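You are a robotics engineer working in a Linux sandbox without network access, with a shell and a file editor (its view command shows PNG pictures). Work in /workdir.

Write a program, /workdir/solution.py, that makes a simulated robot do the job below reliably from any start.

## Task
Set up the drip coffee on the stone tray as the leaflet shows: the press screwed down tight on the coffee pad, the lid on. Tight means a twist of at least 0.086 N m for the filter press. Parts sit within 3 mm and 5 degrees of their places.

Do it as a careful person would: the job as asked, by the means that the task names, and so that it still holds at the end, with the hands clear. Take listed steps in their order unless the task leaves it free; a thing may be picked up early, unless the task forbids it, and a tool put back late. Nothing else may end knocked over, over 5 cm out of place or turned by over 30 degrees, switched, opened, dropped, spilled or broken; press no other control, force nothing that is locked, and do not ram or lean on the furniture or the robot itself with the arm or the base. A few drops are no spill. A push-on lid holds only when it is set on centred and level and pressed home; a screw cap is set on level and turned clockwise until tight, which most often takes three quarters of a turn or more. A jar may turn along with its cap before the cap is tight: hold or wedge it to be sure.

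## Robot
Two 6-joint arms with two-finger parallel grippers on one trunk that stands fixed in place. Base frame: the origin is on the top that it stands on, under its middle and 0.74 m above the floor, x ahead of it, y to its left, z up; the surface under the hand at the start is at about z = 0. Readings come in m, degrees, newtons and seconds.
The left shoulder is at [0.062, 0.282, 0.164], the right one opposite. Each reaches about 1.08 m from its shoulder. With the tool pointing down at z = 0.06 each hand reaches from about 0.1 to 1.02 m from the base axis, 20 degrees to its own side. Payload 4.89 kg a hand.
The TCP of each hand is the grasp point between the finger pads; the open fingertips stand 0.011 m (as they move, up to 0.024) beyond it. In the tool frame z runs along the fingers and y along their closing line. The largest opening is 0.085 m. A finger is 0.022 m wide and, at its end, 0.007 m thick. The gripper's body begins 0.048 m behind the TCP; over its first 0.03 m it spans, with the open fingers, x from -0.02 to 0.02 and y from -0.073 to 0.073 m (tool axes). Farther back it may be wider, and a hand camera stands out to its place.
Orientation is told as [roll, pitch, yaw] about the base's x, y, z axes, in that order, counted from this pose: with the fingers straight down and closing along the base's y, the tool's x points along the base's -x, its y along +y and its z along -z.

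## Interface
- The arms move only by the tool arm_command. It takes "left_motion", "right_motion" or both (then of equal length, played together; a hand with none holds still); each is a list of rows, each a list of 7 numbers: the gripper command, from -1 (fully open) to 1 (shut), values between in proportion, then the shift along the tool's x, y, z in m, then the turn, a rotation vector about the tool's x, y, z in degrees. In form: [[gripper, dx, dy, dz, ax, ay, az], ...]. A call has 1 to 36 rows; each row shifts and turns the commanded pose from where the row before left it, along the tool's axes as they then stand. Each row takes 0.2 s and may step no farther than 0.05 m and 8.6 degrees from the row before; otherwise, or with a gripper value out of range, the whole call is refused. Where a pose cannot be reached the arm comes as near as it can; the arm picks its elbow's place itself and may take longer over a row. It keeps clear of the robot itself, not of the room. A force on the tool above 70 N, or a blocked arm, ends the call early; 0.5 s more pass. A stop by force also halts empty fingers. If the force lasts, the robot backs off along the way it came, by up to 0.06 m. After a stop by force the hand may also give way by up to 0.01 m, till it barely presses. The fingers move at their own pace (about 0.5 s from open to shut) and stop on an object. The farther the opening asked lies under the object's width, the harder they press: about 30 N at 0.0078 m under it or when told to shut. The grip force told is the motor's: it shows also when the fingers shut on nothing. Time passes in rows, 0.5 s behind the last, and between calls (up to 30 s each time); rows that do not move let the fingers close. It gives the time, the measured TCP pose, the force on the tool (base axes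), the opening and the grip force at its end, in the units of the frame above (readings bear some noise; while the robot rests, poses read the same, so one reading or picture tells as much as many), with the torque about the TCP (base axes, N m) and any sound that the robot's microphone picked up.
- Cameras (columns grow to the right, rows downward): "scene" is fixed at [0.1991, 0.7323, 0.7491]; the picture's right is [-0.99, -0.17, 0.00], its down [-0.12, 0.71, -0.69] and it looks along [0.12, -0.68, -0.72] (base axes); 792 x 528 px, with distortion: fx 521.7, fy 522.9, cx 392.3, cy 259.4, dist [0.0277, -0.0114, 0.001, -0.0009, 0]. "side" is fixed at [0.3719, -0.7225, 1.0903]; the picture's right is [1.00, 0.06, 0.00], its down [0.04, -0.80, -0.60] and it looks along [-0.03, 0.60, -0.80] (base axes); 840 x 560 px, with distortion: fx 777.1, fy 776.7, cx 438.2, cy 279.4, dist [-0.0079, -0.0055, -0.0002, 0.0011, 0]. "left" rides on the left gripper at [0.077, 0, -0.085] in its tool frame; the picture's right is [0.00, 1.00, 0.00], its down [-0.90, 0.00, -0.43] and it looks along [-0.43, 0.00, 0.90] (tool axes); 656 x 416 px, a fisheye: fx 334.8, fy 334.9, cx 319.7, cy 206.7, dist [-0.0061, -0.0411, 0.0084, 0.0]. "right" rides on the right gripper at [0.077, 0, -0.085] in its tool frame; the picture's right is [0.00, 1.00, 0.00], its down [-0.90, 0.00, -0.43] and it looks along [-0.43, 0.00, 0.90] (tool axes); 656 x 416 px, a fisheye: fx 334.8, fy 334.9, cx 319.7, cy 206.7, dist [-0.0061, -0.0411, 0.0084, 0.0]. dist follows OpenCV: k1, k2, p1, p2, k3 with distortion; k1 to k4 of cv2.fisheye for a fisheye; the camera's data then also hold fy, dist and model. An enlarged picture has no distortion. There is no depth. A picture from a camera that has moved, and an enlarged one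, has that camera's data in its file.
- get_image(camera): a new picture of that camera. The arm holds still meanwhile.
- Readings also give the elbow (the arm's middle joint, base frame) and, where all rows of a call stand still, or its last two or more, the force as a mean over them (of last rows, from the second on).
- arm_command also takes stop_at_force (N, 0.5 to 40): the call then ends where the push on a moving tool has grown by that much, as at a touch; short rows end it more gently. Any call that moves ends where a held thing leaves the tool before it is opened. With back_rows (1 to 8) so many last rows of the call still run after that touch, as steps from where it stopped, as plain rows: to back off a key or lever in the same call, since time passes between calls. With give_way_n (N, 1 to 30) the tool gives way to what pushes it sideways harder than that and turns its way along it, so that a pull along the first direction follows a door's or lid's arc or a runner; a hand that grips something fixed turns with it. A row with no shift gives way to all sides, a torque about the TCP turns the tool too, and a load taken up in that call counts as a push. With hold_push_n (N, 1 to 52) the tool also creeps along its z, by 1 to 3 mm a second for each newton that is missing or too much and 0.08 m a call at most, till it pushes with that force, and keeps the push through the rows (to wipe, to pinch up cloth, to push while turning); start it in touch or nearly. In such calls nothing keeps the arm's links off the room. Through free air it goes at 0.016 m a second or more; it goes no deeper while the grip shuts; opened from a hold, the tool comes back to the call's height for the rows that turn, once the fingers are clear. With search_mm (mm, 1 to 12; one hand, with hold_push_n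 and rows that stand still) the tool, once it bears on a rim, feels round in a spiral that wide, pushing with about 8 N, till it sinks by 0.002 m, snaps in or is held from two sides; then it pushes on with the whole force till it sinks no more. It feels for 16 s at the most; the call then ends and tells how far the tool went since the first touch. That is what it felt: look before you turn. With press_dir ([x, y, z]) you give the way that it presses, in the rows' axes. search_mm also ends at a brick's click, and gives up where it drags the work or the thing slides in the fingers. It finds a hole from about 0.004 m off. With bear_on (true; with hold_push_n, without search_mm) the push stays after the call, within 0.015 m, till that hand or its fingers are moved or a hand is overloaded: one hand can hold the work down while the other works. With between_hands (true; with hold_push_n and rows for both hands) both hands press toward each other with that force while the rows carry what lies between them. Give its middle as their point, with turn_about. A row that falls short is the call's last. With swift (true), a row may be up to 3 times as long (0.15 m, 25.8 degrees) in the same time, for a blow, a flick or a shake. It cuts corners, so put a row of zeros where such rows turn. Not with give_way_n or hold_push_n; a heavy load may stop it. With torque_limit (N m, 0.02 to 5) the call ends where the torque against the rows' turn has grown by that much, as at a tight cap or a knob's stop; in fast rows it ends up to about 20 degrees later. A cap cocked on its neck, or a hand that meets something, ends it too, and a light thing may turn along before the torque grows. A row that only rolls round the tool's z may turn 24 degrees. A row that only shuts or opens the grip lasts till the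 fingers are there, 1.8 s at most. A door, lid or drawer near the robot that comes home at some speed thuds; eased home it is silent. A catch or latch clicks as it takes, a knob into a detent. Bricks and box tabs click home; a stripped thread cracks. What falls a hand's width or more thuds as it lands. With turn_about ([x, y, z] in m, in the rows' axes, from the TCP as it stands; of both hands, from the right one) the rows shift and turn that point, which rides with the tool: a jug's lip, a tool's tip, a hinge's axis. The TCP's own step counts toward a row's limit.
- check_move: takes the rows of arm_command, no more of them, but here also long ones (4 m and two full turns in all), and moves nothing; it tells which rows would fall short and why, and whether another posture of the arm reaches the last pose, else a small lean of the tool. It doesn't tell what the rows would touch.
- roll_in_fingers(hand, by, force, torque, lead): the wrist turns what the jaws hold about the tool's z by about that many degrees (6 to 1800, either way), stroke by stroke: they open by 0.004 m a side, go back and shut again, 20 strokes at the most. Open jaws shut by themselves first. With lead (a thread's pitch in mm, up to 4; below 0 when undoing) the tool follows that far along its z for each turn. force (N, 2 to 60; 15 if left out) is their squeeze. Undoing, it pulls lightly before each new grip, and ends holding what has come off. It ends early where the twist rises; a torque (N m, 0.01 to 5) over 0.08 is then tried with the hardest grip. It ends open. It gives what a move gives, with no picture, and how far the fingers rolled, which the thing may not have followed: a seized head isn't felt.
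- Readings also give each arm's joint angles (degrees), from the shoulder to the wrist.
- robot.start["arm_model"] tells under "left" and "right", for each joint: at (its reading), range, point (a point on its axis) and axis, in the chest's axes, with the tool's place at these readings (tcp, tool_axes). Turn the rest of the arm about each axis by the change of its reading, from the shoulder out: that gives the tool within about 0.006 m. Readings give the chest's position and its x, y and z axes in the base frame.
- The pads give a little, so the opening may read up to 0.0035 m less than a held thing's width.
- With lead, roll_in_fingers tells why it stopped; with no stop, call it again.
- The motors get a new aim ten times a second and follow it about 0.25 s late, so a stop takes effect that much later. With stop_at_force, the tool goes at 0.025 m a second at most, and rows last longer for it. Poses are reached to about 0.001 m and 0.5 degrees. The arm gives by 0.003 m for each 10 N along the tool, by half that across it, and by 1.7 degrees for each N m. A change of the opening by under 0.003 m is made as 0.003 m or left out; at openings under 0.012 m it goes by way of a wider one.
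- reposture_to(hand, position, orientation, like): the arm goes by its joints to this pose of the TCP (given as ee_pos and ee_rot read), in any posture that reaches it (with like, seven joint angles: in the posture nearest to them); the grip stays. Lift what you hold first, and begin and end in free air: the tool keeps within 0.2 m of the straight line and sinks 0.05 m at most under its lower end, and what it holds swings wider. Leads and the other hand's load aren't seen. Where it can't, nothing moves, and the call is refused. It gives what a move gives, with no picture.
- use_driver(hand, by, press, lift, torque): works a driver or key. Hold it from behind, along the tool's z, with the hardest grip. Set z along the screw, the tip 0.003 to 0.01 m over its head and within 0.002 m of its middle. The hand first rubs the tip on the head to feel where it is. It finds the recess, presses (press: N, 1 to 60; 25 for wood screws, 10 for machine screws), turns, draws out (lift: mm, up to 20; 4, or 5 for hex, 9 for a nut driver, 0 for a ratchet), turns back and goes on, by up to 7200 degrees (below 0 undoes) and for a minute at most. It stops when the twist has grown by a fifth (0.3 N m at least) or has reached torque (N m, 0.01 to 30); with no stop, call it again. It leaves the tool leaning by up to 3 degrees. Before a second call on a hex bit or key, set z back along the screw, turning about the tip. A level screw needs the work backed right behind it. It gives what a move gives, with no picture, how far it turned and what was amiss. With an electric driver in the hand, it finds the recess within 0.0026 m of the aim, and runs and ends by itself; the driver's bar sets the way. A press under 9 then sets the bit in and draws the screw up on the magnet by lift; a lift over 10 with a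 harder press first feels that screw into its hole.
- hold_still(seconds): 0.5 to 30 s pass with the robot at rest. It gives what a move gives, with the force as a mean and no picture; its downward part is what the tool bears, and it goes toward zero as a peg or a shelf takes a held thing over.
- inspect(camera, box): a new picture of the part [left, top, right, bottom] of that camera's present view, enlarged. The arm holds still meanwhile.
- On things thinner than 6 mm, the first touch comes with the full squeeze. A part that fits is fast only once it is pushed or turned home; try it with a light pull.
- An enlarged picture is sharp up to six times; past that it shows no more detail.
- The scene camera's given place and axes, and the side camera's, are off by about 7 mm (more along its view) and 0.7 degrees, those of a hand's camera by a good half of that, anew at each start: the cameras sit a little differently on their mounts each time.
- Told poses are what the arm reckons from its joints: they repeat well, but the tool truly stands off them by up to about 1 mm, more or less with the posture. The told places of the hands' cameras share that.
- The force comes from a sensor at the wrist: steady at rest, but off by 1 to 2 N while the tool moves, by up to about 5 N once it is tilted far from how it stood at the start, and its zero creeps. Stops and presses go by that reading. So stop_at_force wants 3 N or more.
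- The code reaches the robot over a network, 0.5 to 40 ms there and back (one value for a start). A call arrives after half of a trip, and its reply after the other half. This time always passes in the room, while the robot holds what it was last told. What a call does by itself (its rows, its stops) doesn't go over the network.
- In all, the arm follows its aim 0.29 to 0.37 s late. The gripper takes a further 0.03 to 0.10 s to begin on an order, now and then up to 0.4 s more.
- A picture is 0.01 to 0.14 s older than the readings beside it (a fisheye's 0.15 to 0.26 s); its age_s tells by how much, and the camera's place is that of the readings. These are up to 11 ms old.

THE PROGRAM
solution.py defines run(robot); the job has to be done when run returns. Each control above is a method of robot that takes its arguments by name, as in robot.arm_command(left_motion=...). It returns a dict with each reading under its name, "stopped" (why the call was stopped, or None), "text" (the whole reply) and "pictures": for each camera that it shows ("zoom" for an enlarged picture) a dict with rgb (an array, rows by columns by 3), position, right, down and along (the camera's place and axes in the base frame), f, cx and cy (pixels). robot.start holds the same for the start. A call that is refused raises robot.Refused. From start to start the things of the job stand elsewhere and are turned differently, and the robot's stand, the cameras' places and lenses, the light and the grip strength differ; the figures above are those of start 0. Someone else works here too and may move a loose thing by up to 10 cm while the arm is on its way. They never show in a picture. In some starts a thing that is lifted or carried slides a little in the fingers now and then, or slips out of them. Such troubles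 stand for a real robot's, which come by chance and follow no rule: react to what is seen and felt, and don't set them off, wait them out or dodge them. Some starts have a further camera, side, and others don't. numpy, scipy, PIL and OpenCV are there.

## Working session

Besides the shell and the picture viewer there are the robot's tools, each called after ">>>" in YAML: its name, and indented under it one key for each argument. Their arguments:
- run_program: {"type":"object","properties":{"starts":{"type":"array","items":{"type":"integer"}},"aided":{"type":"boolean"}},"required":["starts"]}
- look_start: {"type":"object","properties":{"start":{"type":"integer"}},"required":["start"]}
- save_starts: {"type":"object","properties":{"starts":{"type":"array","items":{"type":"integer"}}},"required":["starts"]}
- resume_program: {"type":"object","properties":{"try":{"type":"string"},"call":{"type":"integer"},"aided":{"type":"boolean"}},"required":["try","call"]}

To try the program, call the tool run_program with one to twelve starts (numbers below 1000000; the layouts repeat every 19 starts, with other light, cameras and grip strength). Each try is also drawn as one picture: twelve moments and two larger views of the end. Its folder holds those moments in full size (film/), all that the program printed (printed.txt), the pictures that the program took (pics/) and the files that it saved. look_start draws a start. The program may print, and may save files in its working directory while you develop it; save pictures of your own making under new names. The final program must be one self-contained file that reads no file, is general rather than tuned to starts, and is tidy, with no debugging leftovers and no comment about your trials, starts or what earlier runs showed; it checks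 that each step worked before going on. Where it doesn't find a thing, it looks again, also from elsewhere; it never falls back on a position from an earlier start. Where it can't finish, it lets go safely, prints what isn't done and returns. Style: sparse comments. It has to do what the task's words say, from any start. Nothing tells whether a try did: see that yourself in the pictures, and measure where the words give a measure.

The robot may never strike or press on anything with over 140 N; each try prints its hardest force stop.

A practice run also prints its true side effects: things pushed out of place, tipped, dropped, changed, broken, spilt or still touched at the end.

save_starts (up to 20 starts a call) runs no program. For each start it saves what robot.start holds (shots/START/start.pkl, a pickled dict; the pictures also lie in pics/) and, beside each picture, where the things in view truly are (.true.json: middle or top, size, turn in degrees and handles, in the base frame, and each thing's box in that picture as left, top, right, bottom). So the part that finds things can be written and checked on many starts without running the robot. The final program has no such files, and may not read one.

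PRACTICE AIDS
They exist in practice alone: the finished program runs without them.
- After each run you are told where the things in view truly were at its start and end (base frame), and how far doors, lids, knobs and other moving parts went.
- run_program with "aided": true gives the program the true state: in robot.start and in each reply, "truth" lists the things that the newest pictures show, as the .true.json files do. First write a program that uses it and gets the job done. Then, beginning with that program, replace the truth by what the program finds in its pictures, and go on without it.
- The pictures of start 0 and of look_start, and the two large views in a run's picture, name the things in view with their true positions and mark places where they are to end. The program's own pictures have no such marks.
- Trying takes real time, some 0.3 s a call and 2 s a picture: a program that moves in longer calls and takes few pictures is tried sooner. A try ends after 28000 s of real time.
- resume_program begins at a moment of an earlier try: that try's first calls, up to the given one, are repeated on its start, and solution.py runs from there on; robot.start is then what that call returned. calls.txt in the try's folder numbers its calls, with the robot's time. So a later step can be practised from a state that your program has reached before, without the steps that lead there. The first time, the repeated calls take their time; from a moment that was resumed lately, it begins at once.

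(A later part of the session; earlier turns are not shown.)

```bash
cd /workdir; cat dev/p1_geom.py dev/p0_parts.py
```

```text
"""Sets up the drip coffee: bowl, glass, plate, chamber, pad, press (screwed tight), lid."""
from collections import Counter
from contextlib import suppress
from dataclasses import dataclass
from functools import cached_property
from itertools import chain, count, islice, product
from random import Random

import cv2
import numpy as np
from scipy.optimize import least_squares
from scipy.ndimage import map_coordinates
from scipy.spatial import KDTree
from scipy.spatial.transform import Rotation

MM = 0.001


# ---------------------------------------------------------------- frames

def frame(rotation=None, position=(0, 0, 0)):
    out = np.eye(4)
    if rotation is not None:
        out[:3, :3] = rotation
    out[:3, 3] = position
    return out


def shift(x=0, y=0, z=0):
    return frame(position=(x, y, z))


def turn(x=0, y=0, z=0):
    return frame(Rotation.from_rotvec([x, y, z], degrees=True).as_matrix())


def unit(vectors):
    return vectors / (np.linalg.norm(vectors, axis=-1, keepdims=True) + 1e-15)


def apply(pose, points):
    return np.asarray(points) @ pose[:3, :3].T + pose[:3, 3]


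def inverse(pose):
    return frame(pose[:3, :3].T, -pose[:3, :3].T @ pose[:3, 3])


def step_between(a, b):
    """Shift and rotation vector (degrees) from pose a to pose b, in a's axes."""
    d = inverse(a) @ b
    return np.r_[d[:3, 3], Rotation.from_matrix(d[:3, :3]).as_rotvec(degrees=True)]


def stepped(pose, step):
    return pose @ shift(*step[:3]) @ turn(*step[3:])


def blend(a, b, t):
    return stepped(a, step_between(a, b) * t)


def upright(x, y, z=0.0, yaw=0.0):
    return shift(x, y, z) @ turn(z=yaw)


def raised(pose, height):
    return shift(z=max(0, height - pose[2, 3])) @ pose


def yaw_of(pose):
    return np.degrees(np.arctan2(pose[1, 0], pose[0, 0]))


def tilt_of(pose):
    return np.degrees(np.arccos(np.clip(pose[2, 2], -1, 1)))


def apart(a, b):
    return float(np.hypot(*(a[:2, 3] - b[:2, 3])))


def wrap(angle, period=360):
    return (angle + period / 2) % period - period / 2


# ---------------------------------------------------------------- the robot's build

SIDE = {'left': 1, 'right': -1}
OTHER = {'left': 'right', 'right': 'left'}
DOWN = frame(np.diag([-1.0, 1.0, -1.0]))
SHOULDER = np.array([0.06, 0.42, 0.164])
UPPER_ARM, FOREARM, ASIDE, WRIST, TOOL = 0.425, 0.392, 0.1335, 0.1, 0.242
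JOINT_LOW = np.array([-120, -85, 12, -60, 10, -170.0])
JOINT_HIGH = np.array([150, 105, 160, 265, 165, 170.0])
PARKED = np.array([80, -22, 62, 40, 90, 0.0])
DRAWN_IN = np.array([[0, -15, 85, 70, 90, 0.0], [40, -25, 85, 60, 90, 0.0]])
OPEN = 0.085
CAMERA_AT = np.array([0.077, 0, -0.085])
CAMERA_SLANT = 25.5
BASES = np.array([[0.06, y, z, 0.078] for y in (0.42, -0.42) for z in (0.05, 0.164)])
MAST = np.array([[0, 0, 0.02, 0.048], *([x, 0, 0.097, 0.027] for x in np.arange(-0.115, 0.05, 0.02)),
                 *([-0.244 * z, 0, 0.11 + z, 0.027] for z in np.arange(0, 0.9, 0.03)), [-0.19, 0, 1.02, 0.1]])


def fingertip(opening):
    """How far the fingertips stand beyond the TCP."""
    return float(np.interp(opening, [0, 0.02, 0.04, 0.055, 0.07, 0.085],
                           [0.024, 0.0243, 0.0225, 0.0201, 0.0163, 0.011]))


def joints_for(hand, pose):
    """Joint angles of the elbow-up posture, or None. The right arm mirrors the left."""
    mirror = np.array([1, SIDE[hand], 1.0])
    x, z = pose[:3, 0] * mirror, pose[:3, 2] * mirror
    wrist = pose[:3, 3] * mirror - TOOL * z - SHOULDER
    radius = np.hypot(wrist[0], wrist[1])
    if radius <= ASIDE:
        return None
    heading = np.arctan2(wrist[1], wrist[0]) + np.arcsin(ASIDE / radius)
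    ahead = np.array([np.cos(heading), np.sin(heading), 0])
    inward = np.array([ahead[1], -ahead[0], 0])
    axis = np.cross(inward, z)
    axis /= np.linalg.norm(axis) + 1e-12
    end = wrist - WRIST * axis
    out, up = end @ ahead, end[2]
    bend = (out ** 2 + up ** 2 - UPPER_ARM ** 2 - FOREARM ** 2) / (2 * UPPER_ARM * FOREARM)
    if abs(bend) >= 1:
        return None
    elbow = np.arccos(bend)
    lean = np.arctan2(out, up) - np.arctan2(FOREARM * np.sin(elbow), UPPER_ARM + FOREARM * bend)
    return np.degrees([-heading, lean, elbow, lean + elbow + np.arctan2(axis[2], axis @ ahead),
                       np.arccos(np.clip(z @ inward, -1, 1)),
                       np.arctan2(np.cross(axis, x) @ z, -axis @ x)])


def leeway(joints):
    """How far the nearest joint is from its limit."""
    return -90 if joints is None else np.minimum(joints - JOINT_LOW, JOINT_HIGH - joints).min()


def posture(hand, joints):
    """The tool's pose, and balls (x, y, z, radius) that cover the arm's links."""
    mirror = np.array([1, SIDE[hand], 1.0])
    base, lean, elbow, pitch, swing, roll = np.radians(joints)
    ahead = np.array([np.cos(base), -np.sin(base), 0])
    inward, up = np.array([ahead[1], -ahead[0], 0]), np.array([0, 0, 1.0])
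    upper = UPPER_ARM * (np.sin(lean) * ahead + np.cos(lean) * up)
    fore = FOREARM * (np.sin(lean + elbow) * ahead + np.cos(lean + elbow) * up)
    axis = np.cos(pitch - lean - elbow) * ahead + np.sin(pitch - lean - elbow) * up
    z = np.cos(swing) * inward + np.sin(swing) * np.cross(axis, inward)
    x = -np.cos(roll) * axis + np.sin(roll) * np.cross(z, axis)
    end = SHOULDER + upper + fore
    wrist = end + ASIDE * inward + WRIST * axis
    balls = [[*(SHOULDER + 0.138 * inward + t * upper), 0.06 if 0 < t < 1 else 0.072] for t in np.linspace(0, 1, 7)]
    balls += [[*(SHOULDER + upper + t * fore), 0.066 - 0.016 * t] for t in np.linspace(0, 1, 7)]
    balls += [[*(end + t * inward), 0.048] for t in (-0.02, 0.07)]
    balls += [[*(wrist + t * axis), 0.048] for t in (-0.12, -0.06, 0)]
    balls += [[*(wrist - 0.02 * z), 0.048]]
    x, z = x * mirror, z * mirror
    pose = frame(np.stack([x, np.cross(z, x), z], 1), wrist * mirror + TOOL * z)
    return pose, np.array(balls) * [*mirror, 1]


def hand_balls(opening):
    """Balls that cover the hand, in the tool's frame. The first eight are the fingers."""
    tip, half = fingertip(opening), opening / 2
    balls = [[x, s * (half + 0.007), tip - back, 0.009]
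             for s in (1, -1) for x in (0.005, -0.005) for back in (0.007, 0.022)]
    for s in (1, -1):
        balls += [[0, s * (0.018 + 0.9 * half), tip - 0.047, 0.02], [0, s * 0.055, -0.072, 0.023]]
    balls += [[0, 0, -0.08, 0.033], [0, 0, -0.125, 0.042], [0, 0, -0.18, 0.042],
              [0.082, 0, -0.101, 0.023], [0.05, 0, -0.115, 0.012], [-0.043, 0, -0.103, 0.026]]
    return np.array(balls)


def looking_at(point, yaw, pitch, distance, slant=CAMERA_SLANT):
    """A tool pose whose camera sees the point from that distance, slant degrees off the tool's axis."""
    sight = turn(y=-slant)[:3, 2]
    return shift(*point) @ turn(z=yaw) @ DOWN @ turn(y=pitch) @ shift(*-(CAMERA_AT + distance * sight))


def moved_balls(pose, balls):
    return np.c_[apply(pose, balls[:, :3]), balls[:, 3]]


def arm_balls(hand, pose, opening):
    return np.r_[moved_balls(pose, hand_balls(opening)), posture(hand, joints_for(hand, pose))[1]]


def ball_gap(a, b):
    return float((np.linalg.norm(a[:, None, :3] - b[:, :3], axis=2) - a[:, 3:] - b[:, 3]).min())


# ---------------------------------------------------------------- the parts, in millimetres

class Circle:
    """A round edge. It may be known to be brighter inside (1) or outside (-1), or to show only on the near side."""

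    def __init__(self, radius, height, bright=0, near=90):
        self.radius, self.height, self.bright = radius * MM, height * MM, bright
        self.rise = np.sin(np.radians(near))


@dataclass(eq=False)
class Part:
    name: str
    seat: float  # height of its foot in the finished stack
    radius: float
    height: float
    rims: list  # the round edges that show from afar
    details: list  # those that show only from close by
    patch: tuple  # radius and height at which its colour is read
    tint: tuple  # brightness, redness and blueness there, against the table's
    pinch: tuple = (0, 0)  # the fingertips' distance from the axis, and their height
    jaws: tuple = (0, 0, 0, 0)  # opening: coming, asked for, holding, letting go
    roll: float = 0
    dark: tuple = ()  # corners of the black pieces that show how it is turned

    def __post_init__(self):
        for field in ('seat', 'radius', 'height', 'patch', 'pinch', 'jaws', 'dark'):
            setattr(self, field, np.multiply(getattr(self, field), MM))
        self.rims = [Circle(*circle) for circle in self.rims]
        self.circles = self.rims + [Circle(*circle) for circle in self.details]


KNOBS = [[(end * x, radius * np.cos(angle), 39.8 + radius * np.sin(angle))
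          for x, radius in ((29.7, 4.15), (37, 5.8), (40.1, 4.8)) for angle in np.arange(0, 6.2, np.pi / 6)]
         for end in (1, -1)]
WING = [list(product((10.8, -10.8), (3.2, -3.2), (33, 44.2)))]
HOLE_RINGS, HOLE_COUNT, DISC_TOP = np.array([10, 14.48, 18.98, 22.98]) * MM, 82, 2.95 * MM

TRAY = Part('tray', 0, 38, 20, [(37.8, 20), (33, 20)], [], (50, 14), (-0.7, -0.09, 0.21))
BOWL = Part('bowl', 14, 52, 50, [(51.85, 49.8, 1)], [(50, 51, -1), (50.4, 35.6, 0, -9)],
            (30, 50), (0.16, -0.08, 0.16), (46.8, 34), (25, 0, 4, 20), roll=9)
GLASS = Part('glass', 25, 32, 85, [(31.45, 83.6), (28.4, 83.55), (24.3, 21.65, 1)], [(25.9, 0.8, -1, -6)],
             (12, 22), (0.25, -0.05, 0), (0, 59.5), (82, 53, 62, 80))
PLATE = Part('plate', 103, 43, 18, [(42.9, 17.75), (41.3, 17.75), (26.35, 8.8), (24.9, 7.25)], [(42.9, 8.9, 0, -4)],
             (33, 9), (0.1, -0.1, 0.22), (41, 11), (20, 0, 4, 9))
CHAMBER = Part('chamber', 105, 30, 58, [(29.8, 57.55), (28.1, 57.5)], [(28.5, 7.3, 0, -4)],
               (20, 58), (-0.6, -0.09, 0.15), (0, 34), (80, 50, 59, 76), dark=KNOBS)
PAD = Part('pad', 115, 25.5, 14, [(25.35, 13.5), (7.9, 14.1), (5.4, 11.6)], [(25.35, 0.9, 0, -4)],
           (17, 14), (-0.52, 0.22, -0.08), (0, 7.2), (72, 47, 50.7, 62))
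PRESS = Part('press', 132, 25.5, 45, [(25.15, 2.85)], [],
             (2, 40), (-0.9, -0.06, 0.13), (0, 33.5), (30, 0, 6.8, 20), dark=WING)
LID = Part('lid', 157, 31, 37, [(30.8, 8.2), (26.3, 9.5), (17.4, 22.5), (8.9, 35.2)], [],
           (3, 35), (-0.7, -0.09, 0.2), (0, 26), (40, 0, 17.5, 34))
STACK = [TRAY, BOWL, GLASS, PLATE, CHAMBER, PAD, PRESS, LID]
TRAY_SIZE = np.array([0.19, 0.136, 0.014])
LEAFLET_SIZE = np.array([0.193, 0.42, 0.265])


class Shape:
    """How a part may rest, the round edges and the wall that show then, and where it is taken if it has fallen."""

    def __init__(self, circles, tilt=0, lift=0, wall=None, waist=(0, 0)):
        self.rests = [upright(0, 0, lift * MM, yaw) @ turn(y=tilt) for yaw in range(0, 360 if tilt else 1, 10)]
        self.circles, self.waist = circles, Circle(*waist)
        self.wall = wall and np.linspace(*wall, 20) * MM


FALLEN = {
    GLASS: Shape([Circle(31.3, 83.6), Circle(24.3, 21.8), Circle(23.5, 9), Circle(26.1, 0.8)],
                 86, 26, [(26.2, 3), (31.3, 81)], (29.5, 52)),
    CHAMBER: Shape([*CHAMBER.rims, Circle(28.7, 7.6), Circle(23.8, 0.3)], 89, 28.5, [(28.8, 10), (29.7, 55)], (30, 59)),
    PRESS: Shape([Circle(25.3, 2.6), Circle(25.3, 0.1)], 113, 23.5, [(5, 12), (5, 32)], (25.3, 1.5)),
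    LID: Shape([Circle(30.8, 6.4), Circle(30.8, 8.2), Circle(26.1, 0.8), Circle(25, 0.3)],
               128, 29, [(26.3, 9.5), (17.4, 22.5)], (31, 7))}


def shapes_of(part):
    return [Shape(part.rims), FALLEN[part]] if part in FALLEN else [Shape(part.rims)]
```

```bash
cd /workdir; cat dev/p3_vision.py
```

```text
# ---------------------------------------------------------------- pictures

def camera_frame(shot):
    axes = np.stack([shot['right'], shot['down'], shot['along']], 1)
    return frame(Rotation.from_matrix(axes).as_matrix(), shot['position'])


def bend(lens, angle):
    """Distance from the picture's centre, in focal lengths, of a ray at this angle."""
    if 'dist' not in lens:
        return np.tan(np.minimum(angle, 1.5))
    angle = np.minimum(angle, 1.3)
    return angle * np.polyval([*lens['dist'][::-1], 1], angle ** 2)


def to_pixels(lens, points):
    radius = np.maximum(np.hypot(points[..., 0], points[..., 1]), 1e-9)
    scale = bend(lens, np.arctan2(radius, points[..., 2])) / radius
    return points[..., :2] * scale[..., None] * [lens['f'], lens.get('fy', lens['f'])] + [lens['cx'], lens['cy']]


def to_rays(lens, pixels):
    flat = (pixels - [lens['cx'], lens['cy']]) / [lens['f'], lens.get('fy', lens['f'])]
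    radius = np.maximum(np.linalg.norm(flat, axis=1), 1e-9)
    angles = np.linspace(0, 1.3, 2000)
    angle = np.interp(radius, bend(lens, angles), angles)
    return np.c_[flat * (np.sin(angle) / radius)[:, None], np.cos(angle)]


def edge_points(image, blur):
    """Sub-pixel edge points, and their normals, which point to the brighter side."""
    smooth = cv2.GaussianBlur(np.sqrt(image + 8), (0, 0), blur)
    gx, gy = cv2.Scharr(smooth, -1, 1, 0) / 32, cv2.Scharr(smooth, -1, 0, 1) / 32
    xx, xy, yy = (gx * gx).sum(2), (gx * gy).sum(2), (gy * gy).sum(2)
    strength = np.sqrt((xx + yy + np.hypot(xx - yy, 2 * xy)) / 2)
    angle = np.arctan2(*(cv2.GaussianBlur(v, (0, 0), 1.2) for v in (2 * xy, xx - yy))) / 2
    nx, ny = np.cos(angle), np.sin(angle)
    rows, columns = np.indices(strength.shape, dtype=np.float32)
    behind, before, after, beyond = (cv2.remap(strength, columns + s * nx, rows + s * ny, cv2.INTER_CUBIC,
                                               borderMode=cv2.BORDER_REPLICATE) for s in (-2.2, -1, 1, 2.2))
    foot = np.minimum(behind, beyond)
    sharp = strength - 1.7 * foot > 2.5 * np.percentile(strength, 35) + 0.008
    ridge = sharp & (strength > before) & (strength >= after)
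    offset = (after - before)[ridge] / (2 * (2 * strength - before - after)[ridge])
    normals = np.c_[nx[ridge], ny[ridge]].astype(float)
    rise = np.where((gx.sum(2) * nx + gy.sum(2) * ny)[ridge] > 0, 1, -1)
    return np.c_[columns[ridge], rows[ridge]] + offset[:, None] * normals, normals * rise[:, None]


class View:
    """A hand camera's picture, with its edges as rays in the camera's frame."""

    def __init__(self, shot, tool, mount, seat):
        self.lens, self.tool, self.mount, self.seat = shot, tool, mount, seat
        self.image = shot['rgb'].astype(np.float32)
        pixels, normals = edge_points(self.image, 0.7 if 'dist' in shot else 1.1)
        self.rays = to_rays(shot, pixels)
        self.across = unit(np.cross(self.rays, to_rays(shot, pixels + normals[:, ::-1] * [0.5, -0.5])))

    @cached_property
    def tree(self):
        return KDTree(np.concatenate([np.c_[self.rays, way * TWIST * self.across] for way in (1, -1)]))

    @property
    def camera(self):
        return self.tool @ self.mount @ self.seat

    def pixels(self, points):
        return to_pixels(self.lens, apply(inverse(self.camera), points))

    def sample(self, spots):
        """The colour at each pixel; NaN outside the picture."""
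        where = [spots[..., 1].ravel(), spots[..., 0].ravel()]
        channels = [map_coordinates(self.image[..., c], where, order=1, cval=np.nan) for c in range(3)]
        return np.stack(channels, -1).reshape(*spots.shape[:-1], 3)

    def on_level(self, pose, height, which=slice(None)):
        """Edges cast on a level of the pose's frame: points, and the normals of their planes of sight."""
        camera = inverse(pose) @ self.camera
        rays = self.rays[which] @ camera[:3, :3].T
        reach = (height - camera[2, 3]) / np.minimum(rays[:, 2], -0.05)
        return camera[:2, 3] + rays[:, :2] * reach[:, None], self.across[which] @ camera[:3, :3].T


# ---------------------------------------------------------------- round things

SECTORS = 72
GRAIN = 0.3 * MM


def misfit(view, pose, circle, which):
    """The edges' distances from the circle, across the line of sight."""
    points, normals = view.on_level(pose, circle.height, which)
    return (np.hypot(*points.T) - circle.radius) * np.hypot(*normals.T[:2])


def edges_along(view, pose, circle, reach, parallel, among=None):
    """The edges within reach that run along the circle, nearest first, and their sectors."""
    among = np.arange(len(view.rays)) if among is None else among
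    points, normals = view.on_level(pose, circle.height, among)
    radius, scale = np.hypot(*points.T) + 1e-9, np.hypot(*normals.T[:2]) + 1e-9
    distance = np.abs(radius - circle.radius) * scale
    outward = (points * normals[:, :2]).sum(1) / (radius * scale)
    good = np.flatnonzero((distance < reach) & (np.abs(outward) > parallel) & (outward * circle.bright <= 0)
                          & (np.sign(outward) * normals[:, 2] < circle.rise))
    good = good[np.argsort(distance[good])]
    return among[good], np.arctan2(*points[good].T) / (2 * np.pi) * SECTORS // 1


def nearest_edges(view, pose, circle, reach, among):
    edges, sectors = edges_along(view, pose, circle, reach, 0.97, among)
    return edges[np.unique(sectors, return_index=True)[1]]


def centres(views, pose, circles, span, cell):
    """Likely places in the pose's plane, best first: each edge votes for the circles' centre."""
    bins = np.arange(-span - cell / 2, span + cell, cell)
    votes = np.zeros((len(bins) - 1,) * 2, np.float32)
    for view, circle in product(views, circles):
        points, normals = view.on_level(pose, circle.height)
        spokes = circle.radius * normals[:, :2] / (np.hypot(*normals.T[:2])[:, None] + 1e-9)
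        for way in (circle.bright,) if circle.bright else (1, -1):
            votes += np.histogram2d(*(points + way * spokes)[-way * normals[:, 2] < circle.rise].T, [bins, bins])[0]
    votes = cv2.GaussianBlur(votes, (0, 0), 1) - cv2.GaussianBlur(votes, (0, 0), 3)
    peaks = np.argwhere((votes == cv2.dilate(votes, np.ones((5, 5)))) & (votes > 0))
    for peak in peaks[np.argsort(-votes[tuple(peaks.T)])]:
        yield pose @ shift(*(bins[peak] + cell / 2))


class Fit:
    """Lays a part's circles on a view's edges. Its state is the pose's change, in units of the slack."""

    def __init__(self, view, circles, pose, slack):
        self.view, self.circles = view, circles
        self.rim = shift(z=circles[0].height)
        self.pose, self.slack = pose, np.array([*slack, 0], float)
        self.near = [edges_along(view, pose, circle, 0.01, 0.7)[0] for circle in self.circles]

    def at(self, state):
        return stepped(self.pose @ self.rim, np.r_[state, 0] * self.slack) @ inverse(self.rim)

    def linear(self, state, chosen):
        """The chosen edges' distances from their circles, and how these change with the state."""
        poses = [self.at(state + step) for step in np.r_[np.zeros((1, 5)), 0.01 * np.eye(5)]]
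        errors = np.array([np.concatenate([misfit(self.view, pose, circle, which)
                                           for circle, which in zip(self.circles, chosen)]) for pose in poses])
        return errors[0], (errors[1:] - errors[0]).T * 100

    def matches(self, state, reach):
        pose = self.at(state)
        return [nearest_edges(self.view, pose, circle, reach, near) for circle, near in zip(self.circles, self.near)]

    def settle(self, state, reaches):
        """The best state near the given one, and the share of each circle that the edges bear out."""
        for reach in reaches:
            error, slope = (part / reach for part in self.linear(state, self.matches(state, reach)))
            weighted = 4 * slope.T / (1 + 6 * error ** 2)
            state = state - np.linalg.solve(weighted @ slope + np.eye(5), weighted @ error + state)
        return state, np.array([len(edges) / SECTORS for edges in self.matches(state, reaches[-1])])

    def leads(self, trials=3000, keep=3):
        """Promising states: each trial passes the circles through five edges drawn at random."""
        chosen = [edges_along(self.view, self.pose, circle, 0.006, 0.95, near)[0][::2]
                  for circle, near in zip(self.circles, self.near)]
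        error, slope = (part.astype(np.float32) / GRAIN for part in self.linear(np.zeros(5), chosen))
        if len(error) < 20:
            return []
        drawn = np.random.default_rng(0).integers(len(error), size=(trials, 5))
        rows = slope[drawn]
        states = -np.linalg.solve(rows.mT @ rows + 0.1 * np.eye(5), rows.mT @ error[drawn][..., None])[..., 0]
        for width, count in ((2, 60), (2, 60), (1.5, 40), (1, 30), (1, 30), (0.7, 30)):
            weights = np.maximum(0, 1 - ((error + states.astype(np.float32) @ slope.T) / (1.5 * width)) ** 2) ** 2
            best = np.argsort((states ** 2).sum(1) - weights.sum(1))[:count]
            weighted = weights[best, None] * slope.T
            states = -np.linalg.solve(weighted @ slope + np.eye(5), weighted @ error[:, None])[..., 0]
        distinct = [state for i, state in enumerate(states)
                    if all(np.abs((state - other) @ slope.T).mean() > 1 for other in states[:i])]
        return distinct[:keep]


def dark_dots(view, pose, span):
    """The middles of the small holes that show on the level of the press's disc, as points in the base frame."""
    steps = np.arange(-span, span, 0.15 * MM)
    points = apply(pose, np.stack([*np.meshgrid(steps, steps), np.full((len(steps),) * 2, DISC_TOP)], -1))
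    grey = np.nan_to_num(view.sample(view.pixels(points)).mean(-1))
    # The second term brings out holes that glare has nearly washed out.
    light = cv2.GaussianBlur(np.log(grey + 20) - 0.35 * np.log(262 - grey), (0, 0), 3)
    xx, yy, xy = (cv2.Sobel(light, -1, dx, dy) / 4 for dx, dy in ((2, 0), (0, 2), (1, 1)))
    hollow, oblong = (xx + yy) / 2, np.hypot((xx - yy) / 2, xy)
    return points[(hollow == cv2.dilate(hollow, np.ones((9, 9)))) & (hollow > 0.005) & (oblong < 0.35 * hollow)]


def on_holes(view, dots, pose):
    """The press's pose, refined so that its rings of holes pass through the dots, and the share that do."""
    def errors(step):
        into = inverse(stepped(pose, [*step[:3] * MM, *step[3:], 0]) @ shift(z=DISC_TOP))
        eye, points = apply(into, view.camera[:3, 3]), apply(into, dots)
        radii = np.hypot(*(eye + (points - eye) * eye[2] / (eye[2] - points[:, 2:])).T[:2])
        return np.r_[(radii - HOLE_RINGS[np.abs(radii[:, None] - HOLE_RINGS).argmin(1)]) / MM, step / 100]

    step = np.zeros(5)
    for scale in (0.6, 0.1):
        step = least_squares(errors, step, loss='cauchy', f_scale=scale, max_nfev=8).x
    return stepped(pose, [*step[:3] * MM, *step[3:], 0]), (np.abs(errors(step)[:-5]) < 0.2).sum() / HOLE_COUNT


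def locate(view, part, guess, span, lift, tilt):
    """The part's pose in a close picture, and the share of its features that the picture bears out.

    It may stand span to the side of the guess, and be lifted and tilted by about the amounts given."""
    best, most = (guess, 0), 0
    dots = dark_dots(view, guess, part.radius + span) if part is PRESS else None
    levels = [guess @ shift(z=-sunk) for sunk in np.arange(0, 3 * lift, 0.007)]
    for start in chain(levels, *(islice(centres([view], level, part.circles, span, MM), 2) for level in levels)):
        fit = Fit(view, part.circles, start, [0.006, 0.006, lift, tilt, tilt])
        for lead in [np.zeros(5), *fit.leads()]:
            state, shares = fit.settle(lead, GRAIN * np.array([3, 2, 1.5, 1, 1]))
            pose, share = fit.at(state), shares.mean()
            if part is PRESS:
                pose, holes = on_holes(view, dots, pose)
                share = np.sqrt(holes * max(holes, share))
            mark = share - ((step_between(guess, pose)[2:5] / [lift, tilt, tilt]) ** 2).sum() / 100
            if mark > most:
                best, most = (pose, share), mark
    return best


def levelled(part, pose):
    """Takes a tilt of a few degrees for noise."""
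    if tilt_of(pose) > 3:
        return pose
    height = part.circles[0].height
    return upright(*(apply(pose, [0, 0, height]) - [0, 0, height]), yaw_of(pose))


def ring(radius, height, count=16):
    angles = np.arange(count) * 2 * np.pi / count
    return np.c_[radius * np.cos(angles), radius * np.sin(angles), np.full(count, height)]


def outline(part, margin=0.0):
    radius = part.radius + margin
    return np.r_[ring(radius, 0), ring(radius, part.height)]


def contrast_round(view, part, pose, corners):
    """Along the outline of a convex piece of the part: how much darker it is inside than outside."""
    hull = cv2.convexHull(view.pixels(apply(pose, corners)).astype(np.float32))[:, 0]
    hull = np.r_[hull, hull[:1]]
    run = np.r_[0, np.cumsum(np.linalg.norm(np.diff(hull, axis=0), axis=1))]
    spots = np.stack([np.interp(np.linspace(0, run[-1], 49)[1:], run, hull[:, i]) for i in range(2)], 1)
    outward = (np.roll(spots, -1, 0) - np.roll(spots, 1, 0))[:, ::-1] * [0.3, -0.3]
    outside, inside = (np.log(view.sample(spots + side * outward).mean(-1) + 15) for side in (1, -1))
    contrast = np.clip(np.nan_to_num(outside - inside) / 0.3, -1, 1)
    if part is CHAMBER:
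        mouth = view.pixels(apply(pose, ring(part.radius + MM, part.height))).astype(np.float32)
        contrast[[cv2.pointPolygonTest(mouth, tuple(spot), False) > 0 for spot in spots]] = 0
    return contrast


def turned_to_match(view, part, pose, twist):
    """The pose, turned about its axis so that the part's black pieces lie where the view shows them; or None."""
    def score(yaw):
        return np.mean([contrast_round(view, part, pose @ turn(z=yaw), piece) for piece in part.dark])

    best = max(range(-twist, twist, 3), key=score)
    yaws = best + np.arange(-6, 6.1, 0.5)
    scores = np.array([score(yaw) for yaw in yaws])
    weights = np.maximum(scores - 0.7 * scores.max(), 0)
    return pose @ turn(z=yaws @ weights / weights.sum()) if scores.max() > 0.1 else None


def squared_up(views, tray):
    """The tray's pose, turned about its ring so that its sides lie on edges in the views; or None."""
    yaws = np.arange(-90, 90, 0.5)
    votes = np.zeros(len(yaws))
    for view in views:
        points, normals = view.on_level(tray, TRAY_SIZE[2])
        near = np.linalg.norm(points, axis=1) < np.hypot(*TRAY_SIZE[:2]) / 2
        points, normals = points[near], normals[near, :2] / np.hypot(*normals[near].T[:2])[:, None]
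        for i, yaw in enumerate(yaws):
            axes = turn(z=yaw)[:2, :2]
            inset = (np.abs(points @ axes) - TRAY_SIZE[:2] / 2) / 0.002
            votes[i] += (np.exp(-inset ** 2) * (np.abs(normals @ axes) > 0.99)).sum()
    return tray @ turn(z=yaws[np.argmax(votes)]) if votes.max() > 4 * np.median(votes) + 20 else None


def mount_from(sightings):
    """Where the camera really sits, from views of the tray's ring; also the ring's place and the misfit."""
    seen = [apply(inverse(view.tool @ view.mount) @ pose, [0, 0, TRAY.height]) for view, pose in sightings]

    def misses(state):
        mount = stepped(np.eye(4), state[:6])
        places = [apply(view.tool @ mount, point) for (view, _), point in zip(sightings, seen)]
        return (np.array(places) - [*state[6:], TRAY.height]) / MM

    def errors(state):
        return np.r_[(misses(state) * [1, 1, 0.5]).ravel(), state[:3] * 30, state[3:6] * 0.3]

    state = least_squares(errors, [0] * 6 + list(sightings[0][1][:2, 3]), x_scale='jac').x
    return stepped(np.eye(4), state[:6]), state[6:], np.abs(misses(state)).max() * MM


# ---------------------------------------------------------------- the table from above

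def tints(view, points):
    """Brightness, redness and blueness at the points, as logarithms, against the table's."""
    table = np.array(list(product(np.arange(0.1, 0.45, 0.02), np.arange(-0.4, 0.5, 0.02), [0])))
    ratio = np.log((view.sample(view.pixels(points)) + 5) / (np.nanmedian(view.sample(view.pixels(table)), 0) + 5))
    return ratio @ np.array([[0, 1, 0], [1, -1, 0], [0, -1, 1]]).T


def find_leaflet(views):
    """The pose of the middle of the leaflet's foot, with x pointing under it, or None."""
    depth, width, height = LEAFLET_SIZE
    slope = np.array([depth, 0, height]) / np.hypot(depth, height)
    along, up = np.linspace(-0.45, 0.45, 8) * width, np.linspace(0.02, 0.12, 4)

    def border(inset):
        foot = [inset * (slope if inset > 0 else np.array([1, 0, 0])) + [0, y, 0] for y in along]
        return foot + [s * slope + [0, side * (width / 2 - inset), 0] for s in up for side in (1, -1)]

    best, spans = np.array([0.55, 0, 0]), np.array([0.25, 0.5, 20])
    for counts, inset in (((26, 34, 7), 0.025), ((9, 9, 9), 0.01), ((9, 9, 9), 0.004)):
        trials = best + np.array(list(product(*(np.linspace(-1, 1, n) for n in counts)))) * spans
        poses = np.array([upright(x, y, 0, yaw) for x, y, yaw in trials])
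        points = np.einsum('nij,skj->nski', poses[:, :3, :3], [border(inset), border(-inset)])
        seen = np.array([tints(view, points + poses[:, None, None, :3, 3]) for view in views])
        paper = np.where(seen[..., 0] > -0.5, np.clip(seen[..., 2] / 0.1, 0, 1), np.nan)
        score = np.nan_to_num(paper[:, :, 0] - paper[:, :, 1]).mean(2).sum(0)
        best, spans = trials[np.argmax(score)], 2.5 * spans / np.array(counts)
    return upright(best[0], best[1], 0, best[2]) if score.max() > 0.3 else None


def find_parts(views, parts, is_free):
    """Where the parts stand on the table, as far as the views tell."""
    sightings = []
    for part in parts:
        spots = filter(is_free, centres(views, upright(0.3, 0.05), part.rims, 0.65, 2 * MM))
        for spot in islice(spots, 10):
            marks = []
            for view in views:
                fit = Fit(view, part.rims, spot, [2 * MM, 2 * MM, 0, 0, 0])
                state, shares = fit.settle(np.zeros(5), MM * np.array([5, 3, 2, 1.4, 0.9]))
                pose = fit.at(state)
                tint = np.median(tints(view, apply(pose, ring(*part.patch))), 0)
                odd = np.nan_to_num(np.linalg.norm((tint - part.tint) / [0.7, 0.1, 0.12]), nan=9)
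                marks.append((shares.mean() + shares.max()) / 2 / (1 + odd ** 2 / 3))
            sightings.append((np.mean(sorted(marks)[-2:]), part, spot))
    found = {}
    for mark, part, spot in sorted(sightings, key=lambda sighting: -sighting[0]):
        if mark > 0.2 and part not in found and all(
                apart(spot, at) > part.radius + other.radius - 0.005 for other, at in found.items()):
            found[part] = spot
    return found


# ---------------------------------------------------------------- parts in any position

TWIST = 0.02  # the weight of an edge's direction against its place


def spots_for(views, circles, rests):
    """Likely poses, best first: each rest is a pose that may be shifted over the table. Each edge votes."""
    cell = 3 * MM
    bins = np.arange(-0.15, 0.75, cell), np.arange(-0.7, 0.8, cell)
    peaks = []
    for rest in rests:
        spots = []
        for view in views:
            eye = view.camera[:3, 3]
            rays, normals = np.array([view.rays, view.across])[:, ::2] @ view.camera[:3, :3].T
            spokes = unit(normals - np.outer(normals @ rest[:3, 2], rest[:3, 2]))
            for circle, way in product(circles, (1, -1)):
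                rim = apply(rest, [0, 0, circle.height]) + way * circle.radius * spokes
                spots.append(eye + rays * (rim[:, 2:] - eye[2]) / np.minimum(rays[:, 2:], -0.05) - rim)
        votes = np.histogram2d(*np.concatenate(spots).T[:2], bins)[0]
        votes = cv2.GaussianBlur(votes, (0, 0), 0.8) - cv2.GaussianBlur(votes, (0, 0), 2.5)
        for i, j in np.argwhere((votes == cv2.dilate(votes, np.ones((7, 7)))) & (votes > 0.15 * votes.max())):
            peaks.append((votes[i, j], bins[0][i] + cell / 2, bins[1][j] + cell / 2, rest))
    return (shift(x, y) @ rest for _, x, y, rest in sorted(peaks, key=lambda peak: -peak[0]))


def contour(shape, eye):
    """Points and tangents of the circles, and of the wall's outline as seen from the eye."""
    points, wall = [ring(circle.radius, circle.height, 36) for circle in shape.circles], shape.wall
    tangents = [np.cross([0, 0, 1], each) for each in points]
    for side in (1, -1) * (wall is not None):
        angle = np.arctan2(eye[1], eye[0]) + side * np.arccos(min(1, wall[0, 0] / np.hypot(*eye[:2])))
        points.append(wall[:, [0, 0, 1]] * [np.cos(angle), np.sin(angle), 1])
        tangents.append(np.gradient(points[-1], axis=0))
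    return np.concatenate(points), np.concatenate(tangents)


def laid_on(views, shape, pose):
    """The share of the contour that lies on edges in the views, at the best pose near the given one; and that pose."""
    for reach in (0.016, 0.012, 0.009, 0.007, 0.005, 0.004, 0.004):
        rows, shares = [], []
        for view in views:
            into = inverse(view.camera) @ pose
            points, tangents = contour(shape, inverse(into)[:3, 3])
            at = apply(into, points)
            across = unit(np.cross(at, tangents @ into[:3, :3].T))
            gaps, edges = view.tree.query(np.c_[unit(at), TWIST * across], distance_upper_bound=reach)
            met = gaps < reach
            normals = view.across[edges[met] % len(view.rays)]
            errors, normals = (at[met] * normals).sum(1), normals @ into[:3, :3]
            rows.append(np.c_[normals, np.radians(np.cross(points[met], normals)), errors] / MM)
            shares.append(met.mean())
        *slope, error = np.concatenate(rows).T
        weighted = slope / (1 + (error / (150 * reach)) ** 2)
        stiffness = np.diag([1e6] * 3 + [0.3] * 3)
        pose = stepped(pose, -np.linalg.solve(weighted @ np.transpose(slope) + stiffness, weighted @ error))
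    heading = np.degrees(np.arctan2(pose[1, 2], pose[0, 2]))
    return np.mean(sorted(shares)[-3:]), upright(*pose[:3, 3], heading) @ turn(y=tilt_of(pose))


def likely_poses(views, shape, levels, is_free, trials):
    """Shares and poses, best first, of the shape resting on one of the levels."""
    rests = [shift(z=level) @ rest for level in levels for rest in shape.rests]
    spots = islice(filter(is_free, spots_for(views, shape.circles, rests)), trials)
    return sorted((laid_on(views, shape, spot) for spot in spots), key=lambda fit: -fit[0])
```

```bash
cd /workdir; cat dev/p2_rig.py
```

```text
# ---------------------------------------------------------------- moving

class Trouble(Exception):
    """A step went wrong in a way that another attempt may mend."""


class Lost(Trouble):
    """A part is nowhere to be seen."""


def line(a, b):
    return lambda t: blend(a, b, t)


def swing(hand, a, b):
    """The way from a to b on which all joints turn evenly, or None."""
    start, end = joints_for(hand, a), joints_for(hand, b)
    if start is None or end is None:
        return None
    return lambda t: posture(hand, start + (end - start) * t)[0]


def strides(leg, stride, twist):
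    probe = [leg(t) for t in np.linspace(0, 1, 13)]
    steps = np.array([step_between(a, b) for a, b in zip(probe, probe[1:])])
    return 12 * max(np.linalg.norm(steps[:, :3], axis=1).max() / stride,
                    np.linalg.norm(steps[:, 3:], axis=1).max() / twist)


def spaced(leg, stride, twist, easing=1):
    """Poses along a leg, no more than stride and twist apart, with shorter steps at its ends."""
    length = strides(leg, stride, twist)
    for rows in count(1):
        index = np.arange(1, rows + 1)
        pace = np.minimum(1, np.minimum(index, index[::-1]) / easing)
        if pace.sum() >= length:
            return [leg(t) for t in np.cumsum(pace) / pace.sum()]


class Rig:
    """The robot's controls, in terms of tool poses."""

    def __init__(self, robot):
        self.robot = robot
        self.readings = robot.start
        self.offset = {hand: np.eye(4) for hand in SIDE}
        self.mount = {hand: np.eye(4) for hand in SIDE}
        self.lens = {hand: robot.start['pictures'][hand] for hand in SIDE}
        self.seat = {hand: inverse(self.pose(hand)) @ camera_frame(self.lens[hand]) for hand in SIDE}
        self.aim = {hand: self.pose(hand) for hand in SIDE}
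        self.jaws = {hand: OPEN for hand in SIDE}

    def read(self, hand, what):
        return np.array(self.readings[f'{hand}_{what}'])

    def pose(self, hand):
        rotation = Rotation.from_euler('xyz', self.read(hand, 'ee_rot'), degrees=True)
        return self.offset[hand] @ frame(rotation.as_matrix(), self.read(hand, 'ee_pos')) @ DOWN

    def opening(self, hand):
        return float(self.read(hand, 'gripper_width'))

    def rest(self, seconds=0.5):
        self.readings = self.robot.hold_still(seconds=seconds)

    def rows(self, hand, poses):
        grip = float(np.clip(1 - 2 * self.jaws[hand] / OPEN, -1, 1))
        poses = [self.aim[hand], *poses]
        return [[grip, *step_between(a, b).round(7).tolist()] for a, b in zip(poses, poses[1:])]

    def send(self, hand, poses, in_touch=False, **options):
        """Plays the poses; returns why the robot stopped early, or None."""
        for i in range(0, len(poses), 36):
            part = poses[i:i + 36]
            try:
                self.readings = self.robot.arm_command(**{f'{hand}_motion': self.rows(hand, part)}, **options)
            except self.robot.Refused as refusal:
                raise Trouble(f'the {hand} arm refused: {refusal}') from None
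            stop, reached = self.readings['stopped'], self.pose(hand)
            if not stop and strides(line(reached, part[-1]), 0.008, 5) > 1:
                stop = 'it fell short'
            if stop:
                # A stop makes both arms' measured poses their commanded ones.
                self.aim = {each: self.pose(each) for each in SIDE}
                if 'left the tool' in stop:
                    raise Trouble(f'the part slipped out of the {hand} hand')
                return stop
            self.aim[hand] = part[-1] if in_touch else blend(part[-1], reached, 0.4)
        return None

    def travel(self, hand, legs, pace=1.0):
        for leg in legs:
            if strides(leg, 0.0003, 0.15) > 1:
                stop = self.send(hand, spaced(leg, 0.04 * pace, 7.2, easing=3))
                if stop:
                    raise Trouble(f'the {hand} arm stopped: {stop}')

    def go(self, hand, pose, pace=0.5):
        self.travel(hand, [line(self.aim[hand], pose)], pace)

    def feel(self, hand, pose, force=4, creep=0.0):
        """Moves straight to the pose, creeping over the last stretch, until it touches something; tells whether."""
        start = self.aim[hand]
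        near = blend(pose, start, min(1, creep / (np.linalg.norm((pose - start)[:3, 3]) + 1e-9)))
        poses = spaced(line(start, near), 0.005, 3) + (spaced(line(near, pose), 1.2 * MM, 1) if creep else [])
        return self.send(hand, poses, bool(creep), stop_at_force=force) is not None

    def roll(self, hand, angle, stride, **options):
        """Turns the tool about its own axis; returns how far it got and whether it was stopped."""
        start = self.aim[hand]
        angles = np.linspace(0, angle, 1 + int(np.ceil(abs(angle) / stride)))[1:]
        if self.send(hand, [start @ turn(z=each) for each in angles], True, **options):
            return wrap(yaw_of(inverse(start) @ self.aim[hand]) - angle / 2) + angle / 2, True
        return angle, False

    def grip(self, hand, opening):
        if abs(opening - self.jaws[hand]) > 0.001:
            self.jaws[hand] = opening
            self.send(hand, [self.aim[hand]], in_touch=True)
        return self.opening(hand)

    def allows(self, hand, legs):
        """Asks the robot whether the arm can follow the legs without meeting the robot itself."""
        poses = [pose for leg in legs for pose in spaced(leg, 0.12, 25)]
        try:
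            reply = self.robot.check_move(**{f'{hand}_motion': self.rows(hand, poses[:36])})
        except self.robot.Refused:
            return False
        return 'fall short' not in reply['text']

    def balls(self, hand):
        joints = np.delete(self.read(hand, 'joint angles'), 2)
        return np.r_[moved_balls(self.pose(hand), hand_balls(self.opening(hand))), posture(hand, joints)[1]]

    def picture(self, hand, points=None):
        """The hand camera's view: all of it, or enlarged round the given points."""
        self.rest()
        tool = self.pose(hand)
        if points is None:
            shot = self.robot.get_image(camera=hand)['pictures'][hand]
        else:
            lens = self.lens[hand]
            spots = to_pixels(lens, apply(inverse(tool @ self.mount[hand] @ self.seat[hand]), points))
            size = lens['rgb'].shape[1::-1]
            low = np.clip(spots.min(0), 0, np.subtract(size, 60))
            high = np.clip(spots.max(0), low + 60, size)
            shot = self.robot.inspect(camera=hand, box=[int(v) for v in (*low, *high)])['pictures']['zoom']
        seat = inverse(tool) @ self.offset[hand] @ camera_frame(shot)
        return View(shot, tool, self.mount[hand], seat)


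# ---------------------------------------------------------------- keeping clear

CRUISE = 0.1  # on its way the hand and its load stay above all that stands on the table
FENCE = 0.72


def block_distance(points, pose, length, width, height, radius=0.0):
    """Distance to a block with rounded corners."""
    x, y, z = apply(inverse(pose), points).T
    beside = np.hypot(np.maximum(np.abs(x) - length / 2, 0), np.maximum(np.abs(y) - width / 2, 0)) - radius
    return np.hypot(np.maximum(beside, 0), np.maximum(np.abs(z - height / 2) - height / 2, 0))


class Room:
    """Where things are, as last seen."""

    def __init__(self):
        self.leaflet = None
        self.places = {}

    def gap(self, balls, without=()):
        points = balls[:, :3]
        gaps = [np.maximum(FENCE - points[:, 1], points[:, 2] - 0.42)]
        if self.leaflet is None:
            gaps.append(np.maximum(0.42 + 0.7 * points[:, 2] - points[:, 0], points[:, 2] - LEAFLET_SIZE[2]))
        else:
            depth, _, height = LEAFLET_SIZE
            x, _, z = apply(inverse(self.leaflet), points).T
            block = block_distance(points, self.leaflet @ shift(x=depth / 2), *LEAFLET_SIZE)
            gaps.append(np.maximum(block, (z * depth - x * height) / np.hypot(depth, height)) - 0.005)
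            gaps.append(self.leaflet[0, 3] + depth + 0.02 - points[:, 0])
        for part, pose in self.places.items():
            if part not in without:
                gaps.append(block_distance(points, pose, 0, 0, part.height, part.radius))
                if part is TRAY:
                    gaps.append(block_distance(points, pose, *TRAY_SIZE))
                if part is CHAMBER:
                    gaps.append(block_distance(points, pose, 0.068, 0, 0.045, 0.007))
        return float((np.min(gaps, 0) - balls[:, 3]).min())

    def could_stand(self, spot):
        """Whether a part can be at this spot at all."""
        point = np.array([[*spot[:2, 3], 0.02, 0.01]])
        return spot[0, 3] > -0.15 and ball_gap(point, np.r_[BASES, MAST]) > 0 and self.gap(point, STACK) > 0


class Planner:
    """Finds and follows clear ways for the arms."""

    def __init__(self, rig, room):
        self.rig, self.room = rig, room
        self.load = {hand: None for hand in SIDE}
        self.parked = {hand: arm_balls(hand, posture(hand, PARKED)[0], OPEN) for hand in SIDE}

    def clearance(self, hand, pose, opening, load=None, without=(), floor=0.0, other_arm=None):
        """The least gap between the arm, with its load, and all else. A joint near its limit counts as one."""
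        joints = joints_for(hand, pose)
        if joints is None:
            return -1.0
        links, tool = posture(hand, joints)[1], hand_balls(opening)
        if load:
            tool = np.r_[tool, np.c_[apply(load[1], outline(load[0])), np.zeros(32)]]
        outer = np.r_[links[14:], moved_balls(pose, tool)]
        if (outer[:, 2] - outer[:, 3]).min() < floor:
            return -1.0
        if other_arm is None:
            other_arm = self.parked[OTHER[hand]]
        balls = np.r_[links[:14], outer]
        return min(self.room.gap(balls, without), ball_gap(balls, MAST), ball_gap(balls, other_arm) - 0.005,
                   ball_gap(outer, np.r_[BASES, links[:7]]) - 0.005, 0.003 * leeway(joints))

    def ways(self, hand, goal):
        """Candidate ways to the goal, the plainest first, each as legs with their least height."""
        start = self.rig.aim[hand]
        if strides(line(start, goal), 0.1, 40) < 1:
            yield [(line(start, goal), 0)]
        for via in [[], *([posture(hand, joints)[0]] for joints in DRAWN_IN)]:
            for height in (0, 0.15, 0.18, 0.21, 0.25, 0.3, 0.36, 0.44):
                stops = [raised(start, height), *via, raised(goal, height)]
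                swings = [(swing(hand, a, b), CRUISE) for a, b in zip(stops, stops[1:])]
                if all(leg for leg, _ in swings):
                    yield [(line(start, stops[0]), 0), *swings, (line(stops[-1], goal), 0)]

    def bring(self, hand, goal, *onward):
        """Takes the hand to the goal if there is a clear way and it can go on from there; tells whether."""
        rig, load = self.rig, self.load[hand]
        opening, other_arm = rig.opening(hand), rig.balls(OTHER[hand])

        def gap(pose, floor=0.0):
            return self.clearance(hand, pose, opening, load, (), floor, other_arm)

        ends = [(pose[:3, 3], gap(pose) - 0.002) for pose in (rig.aim[hand], goal)]
        if ends[1][1] < -0.002:
            return False
        ends[0] = (ends[0][0], max(ends[0][1], -0.03))

        def is_clear(pose, floor, margin):
            needed = min(margin, *(least + 0.1 * np.linalg.norm(pose[:3, 3] - end) for end, least in ends))
            return gap(pose, floor) >= needed

        clear_ways = (way for margin in (0.02, 0.008) for way in self.ways(hand, goal)
                      if all(is_clear(pose, floor, margin) for leg, floor in way for pose in spaced(leg, 0.025, 10)))
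        for way in islice(clear_ways, 3):
            legs = [leg for leg, _ in way]
            if rig.allows(hand, legs + [line(a, b) for a, b in zip((goal, *onward), onward)]):
                rig.travel(hand, legs, 0.6 if load else 1.0)
                return True
        return False

    def rise(self, hand, height):
        """Lifts the hand straight toward the height, as far as the arm follows with ease."""
        start = self.rig.aim[hand]
        for pose in spaced(line(raised(start, height), start), 0.01, 5):
            if leeway(joints_for(hand, pose)) > 3:
                self.rig.feel(hand, pose, 15)
                return

    def draw_back(self, hand):
        goal = posture(hand, PARKED)[0]
        return strides(line(self.rig.aim[hand], goal), 0.02, 5) < 1 or self.bring(hand, goal)

    def edge_away(self, hand):
        """Moves the hand a little, to a pose that is higher, more upright and has more room."""
        def merit(pose):
            return 3 * min(self.clearance(hand, pose, OPEN), 0.05) + min(pose[2, 3], 0.3) - 0.1 * pose[2, 2]

        steps = np.random.default_rng(0).uniform(-1, 1, (200, 6)) * np.repeat([0.055, 22], 3)
        poses = sorted((stepped(self.rig.aim[hand], step) for step in steps), key=merit, reverse=True)
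        return any(self.bring(hand, pose) for pose in poses[:20])

    def park(self, hand):
        """Takes the arm out of the way; if it is boxed in, the other one goes first."""
        for _ in range(8):
            if self.draw_back(hand) or self.draw_back(OTHER[hand]) and self.draw_back(hand):
                return
            if not self.edge_away(hand):
                break
        raise Trouble(f'the {hand} arm has no clear way back')

    def effort(self, hand, pose):
        """A cost for going to this pose, which also counts an awkward posture."""
        joints, now = joints_for(hand, pose), joints_for(hand, self.rig.aim[hand])
        change = 0 if now is None else np.linalg.norm(joints - now)
        awkward = [45 - joints[2], joints[2] - 150, abs(joints[4] - 90) - 60, (abs(joints[5]) - 140) / 2]
        return change / 100 + np.maximum(awkward, 0).sum() / 10

    def work_at(self, hand, *poses):
        """Like bring, with the other arm out of the way first."""
        self.park(OTHER[hand])
        return self.bring(hand, *poses)
```

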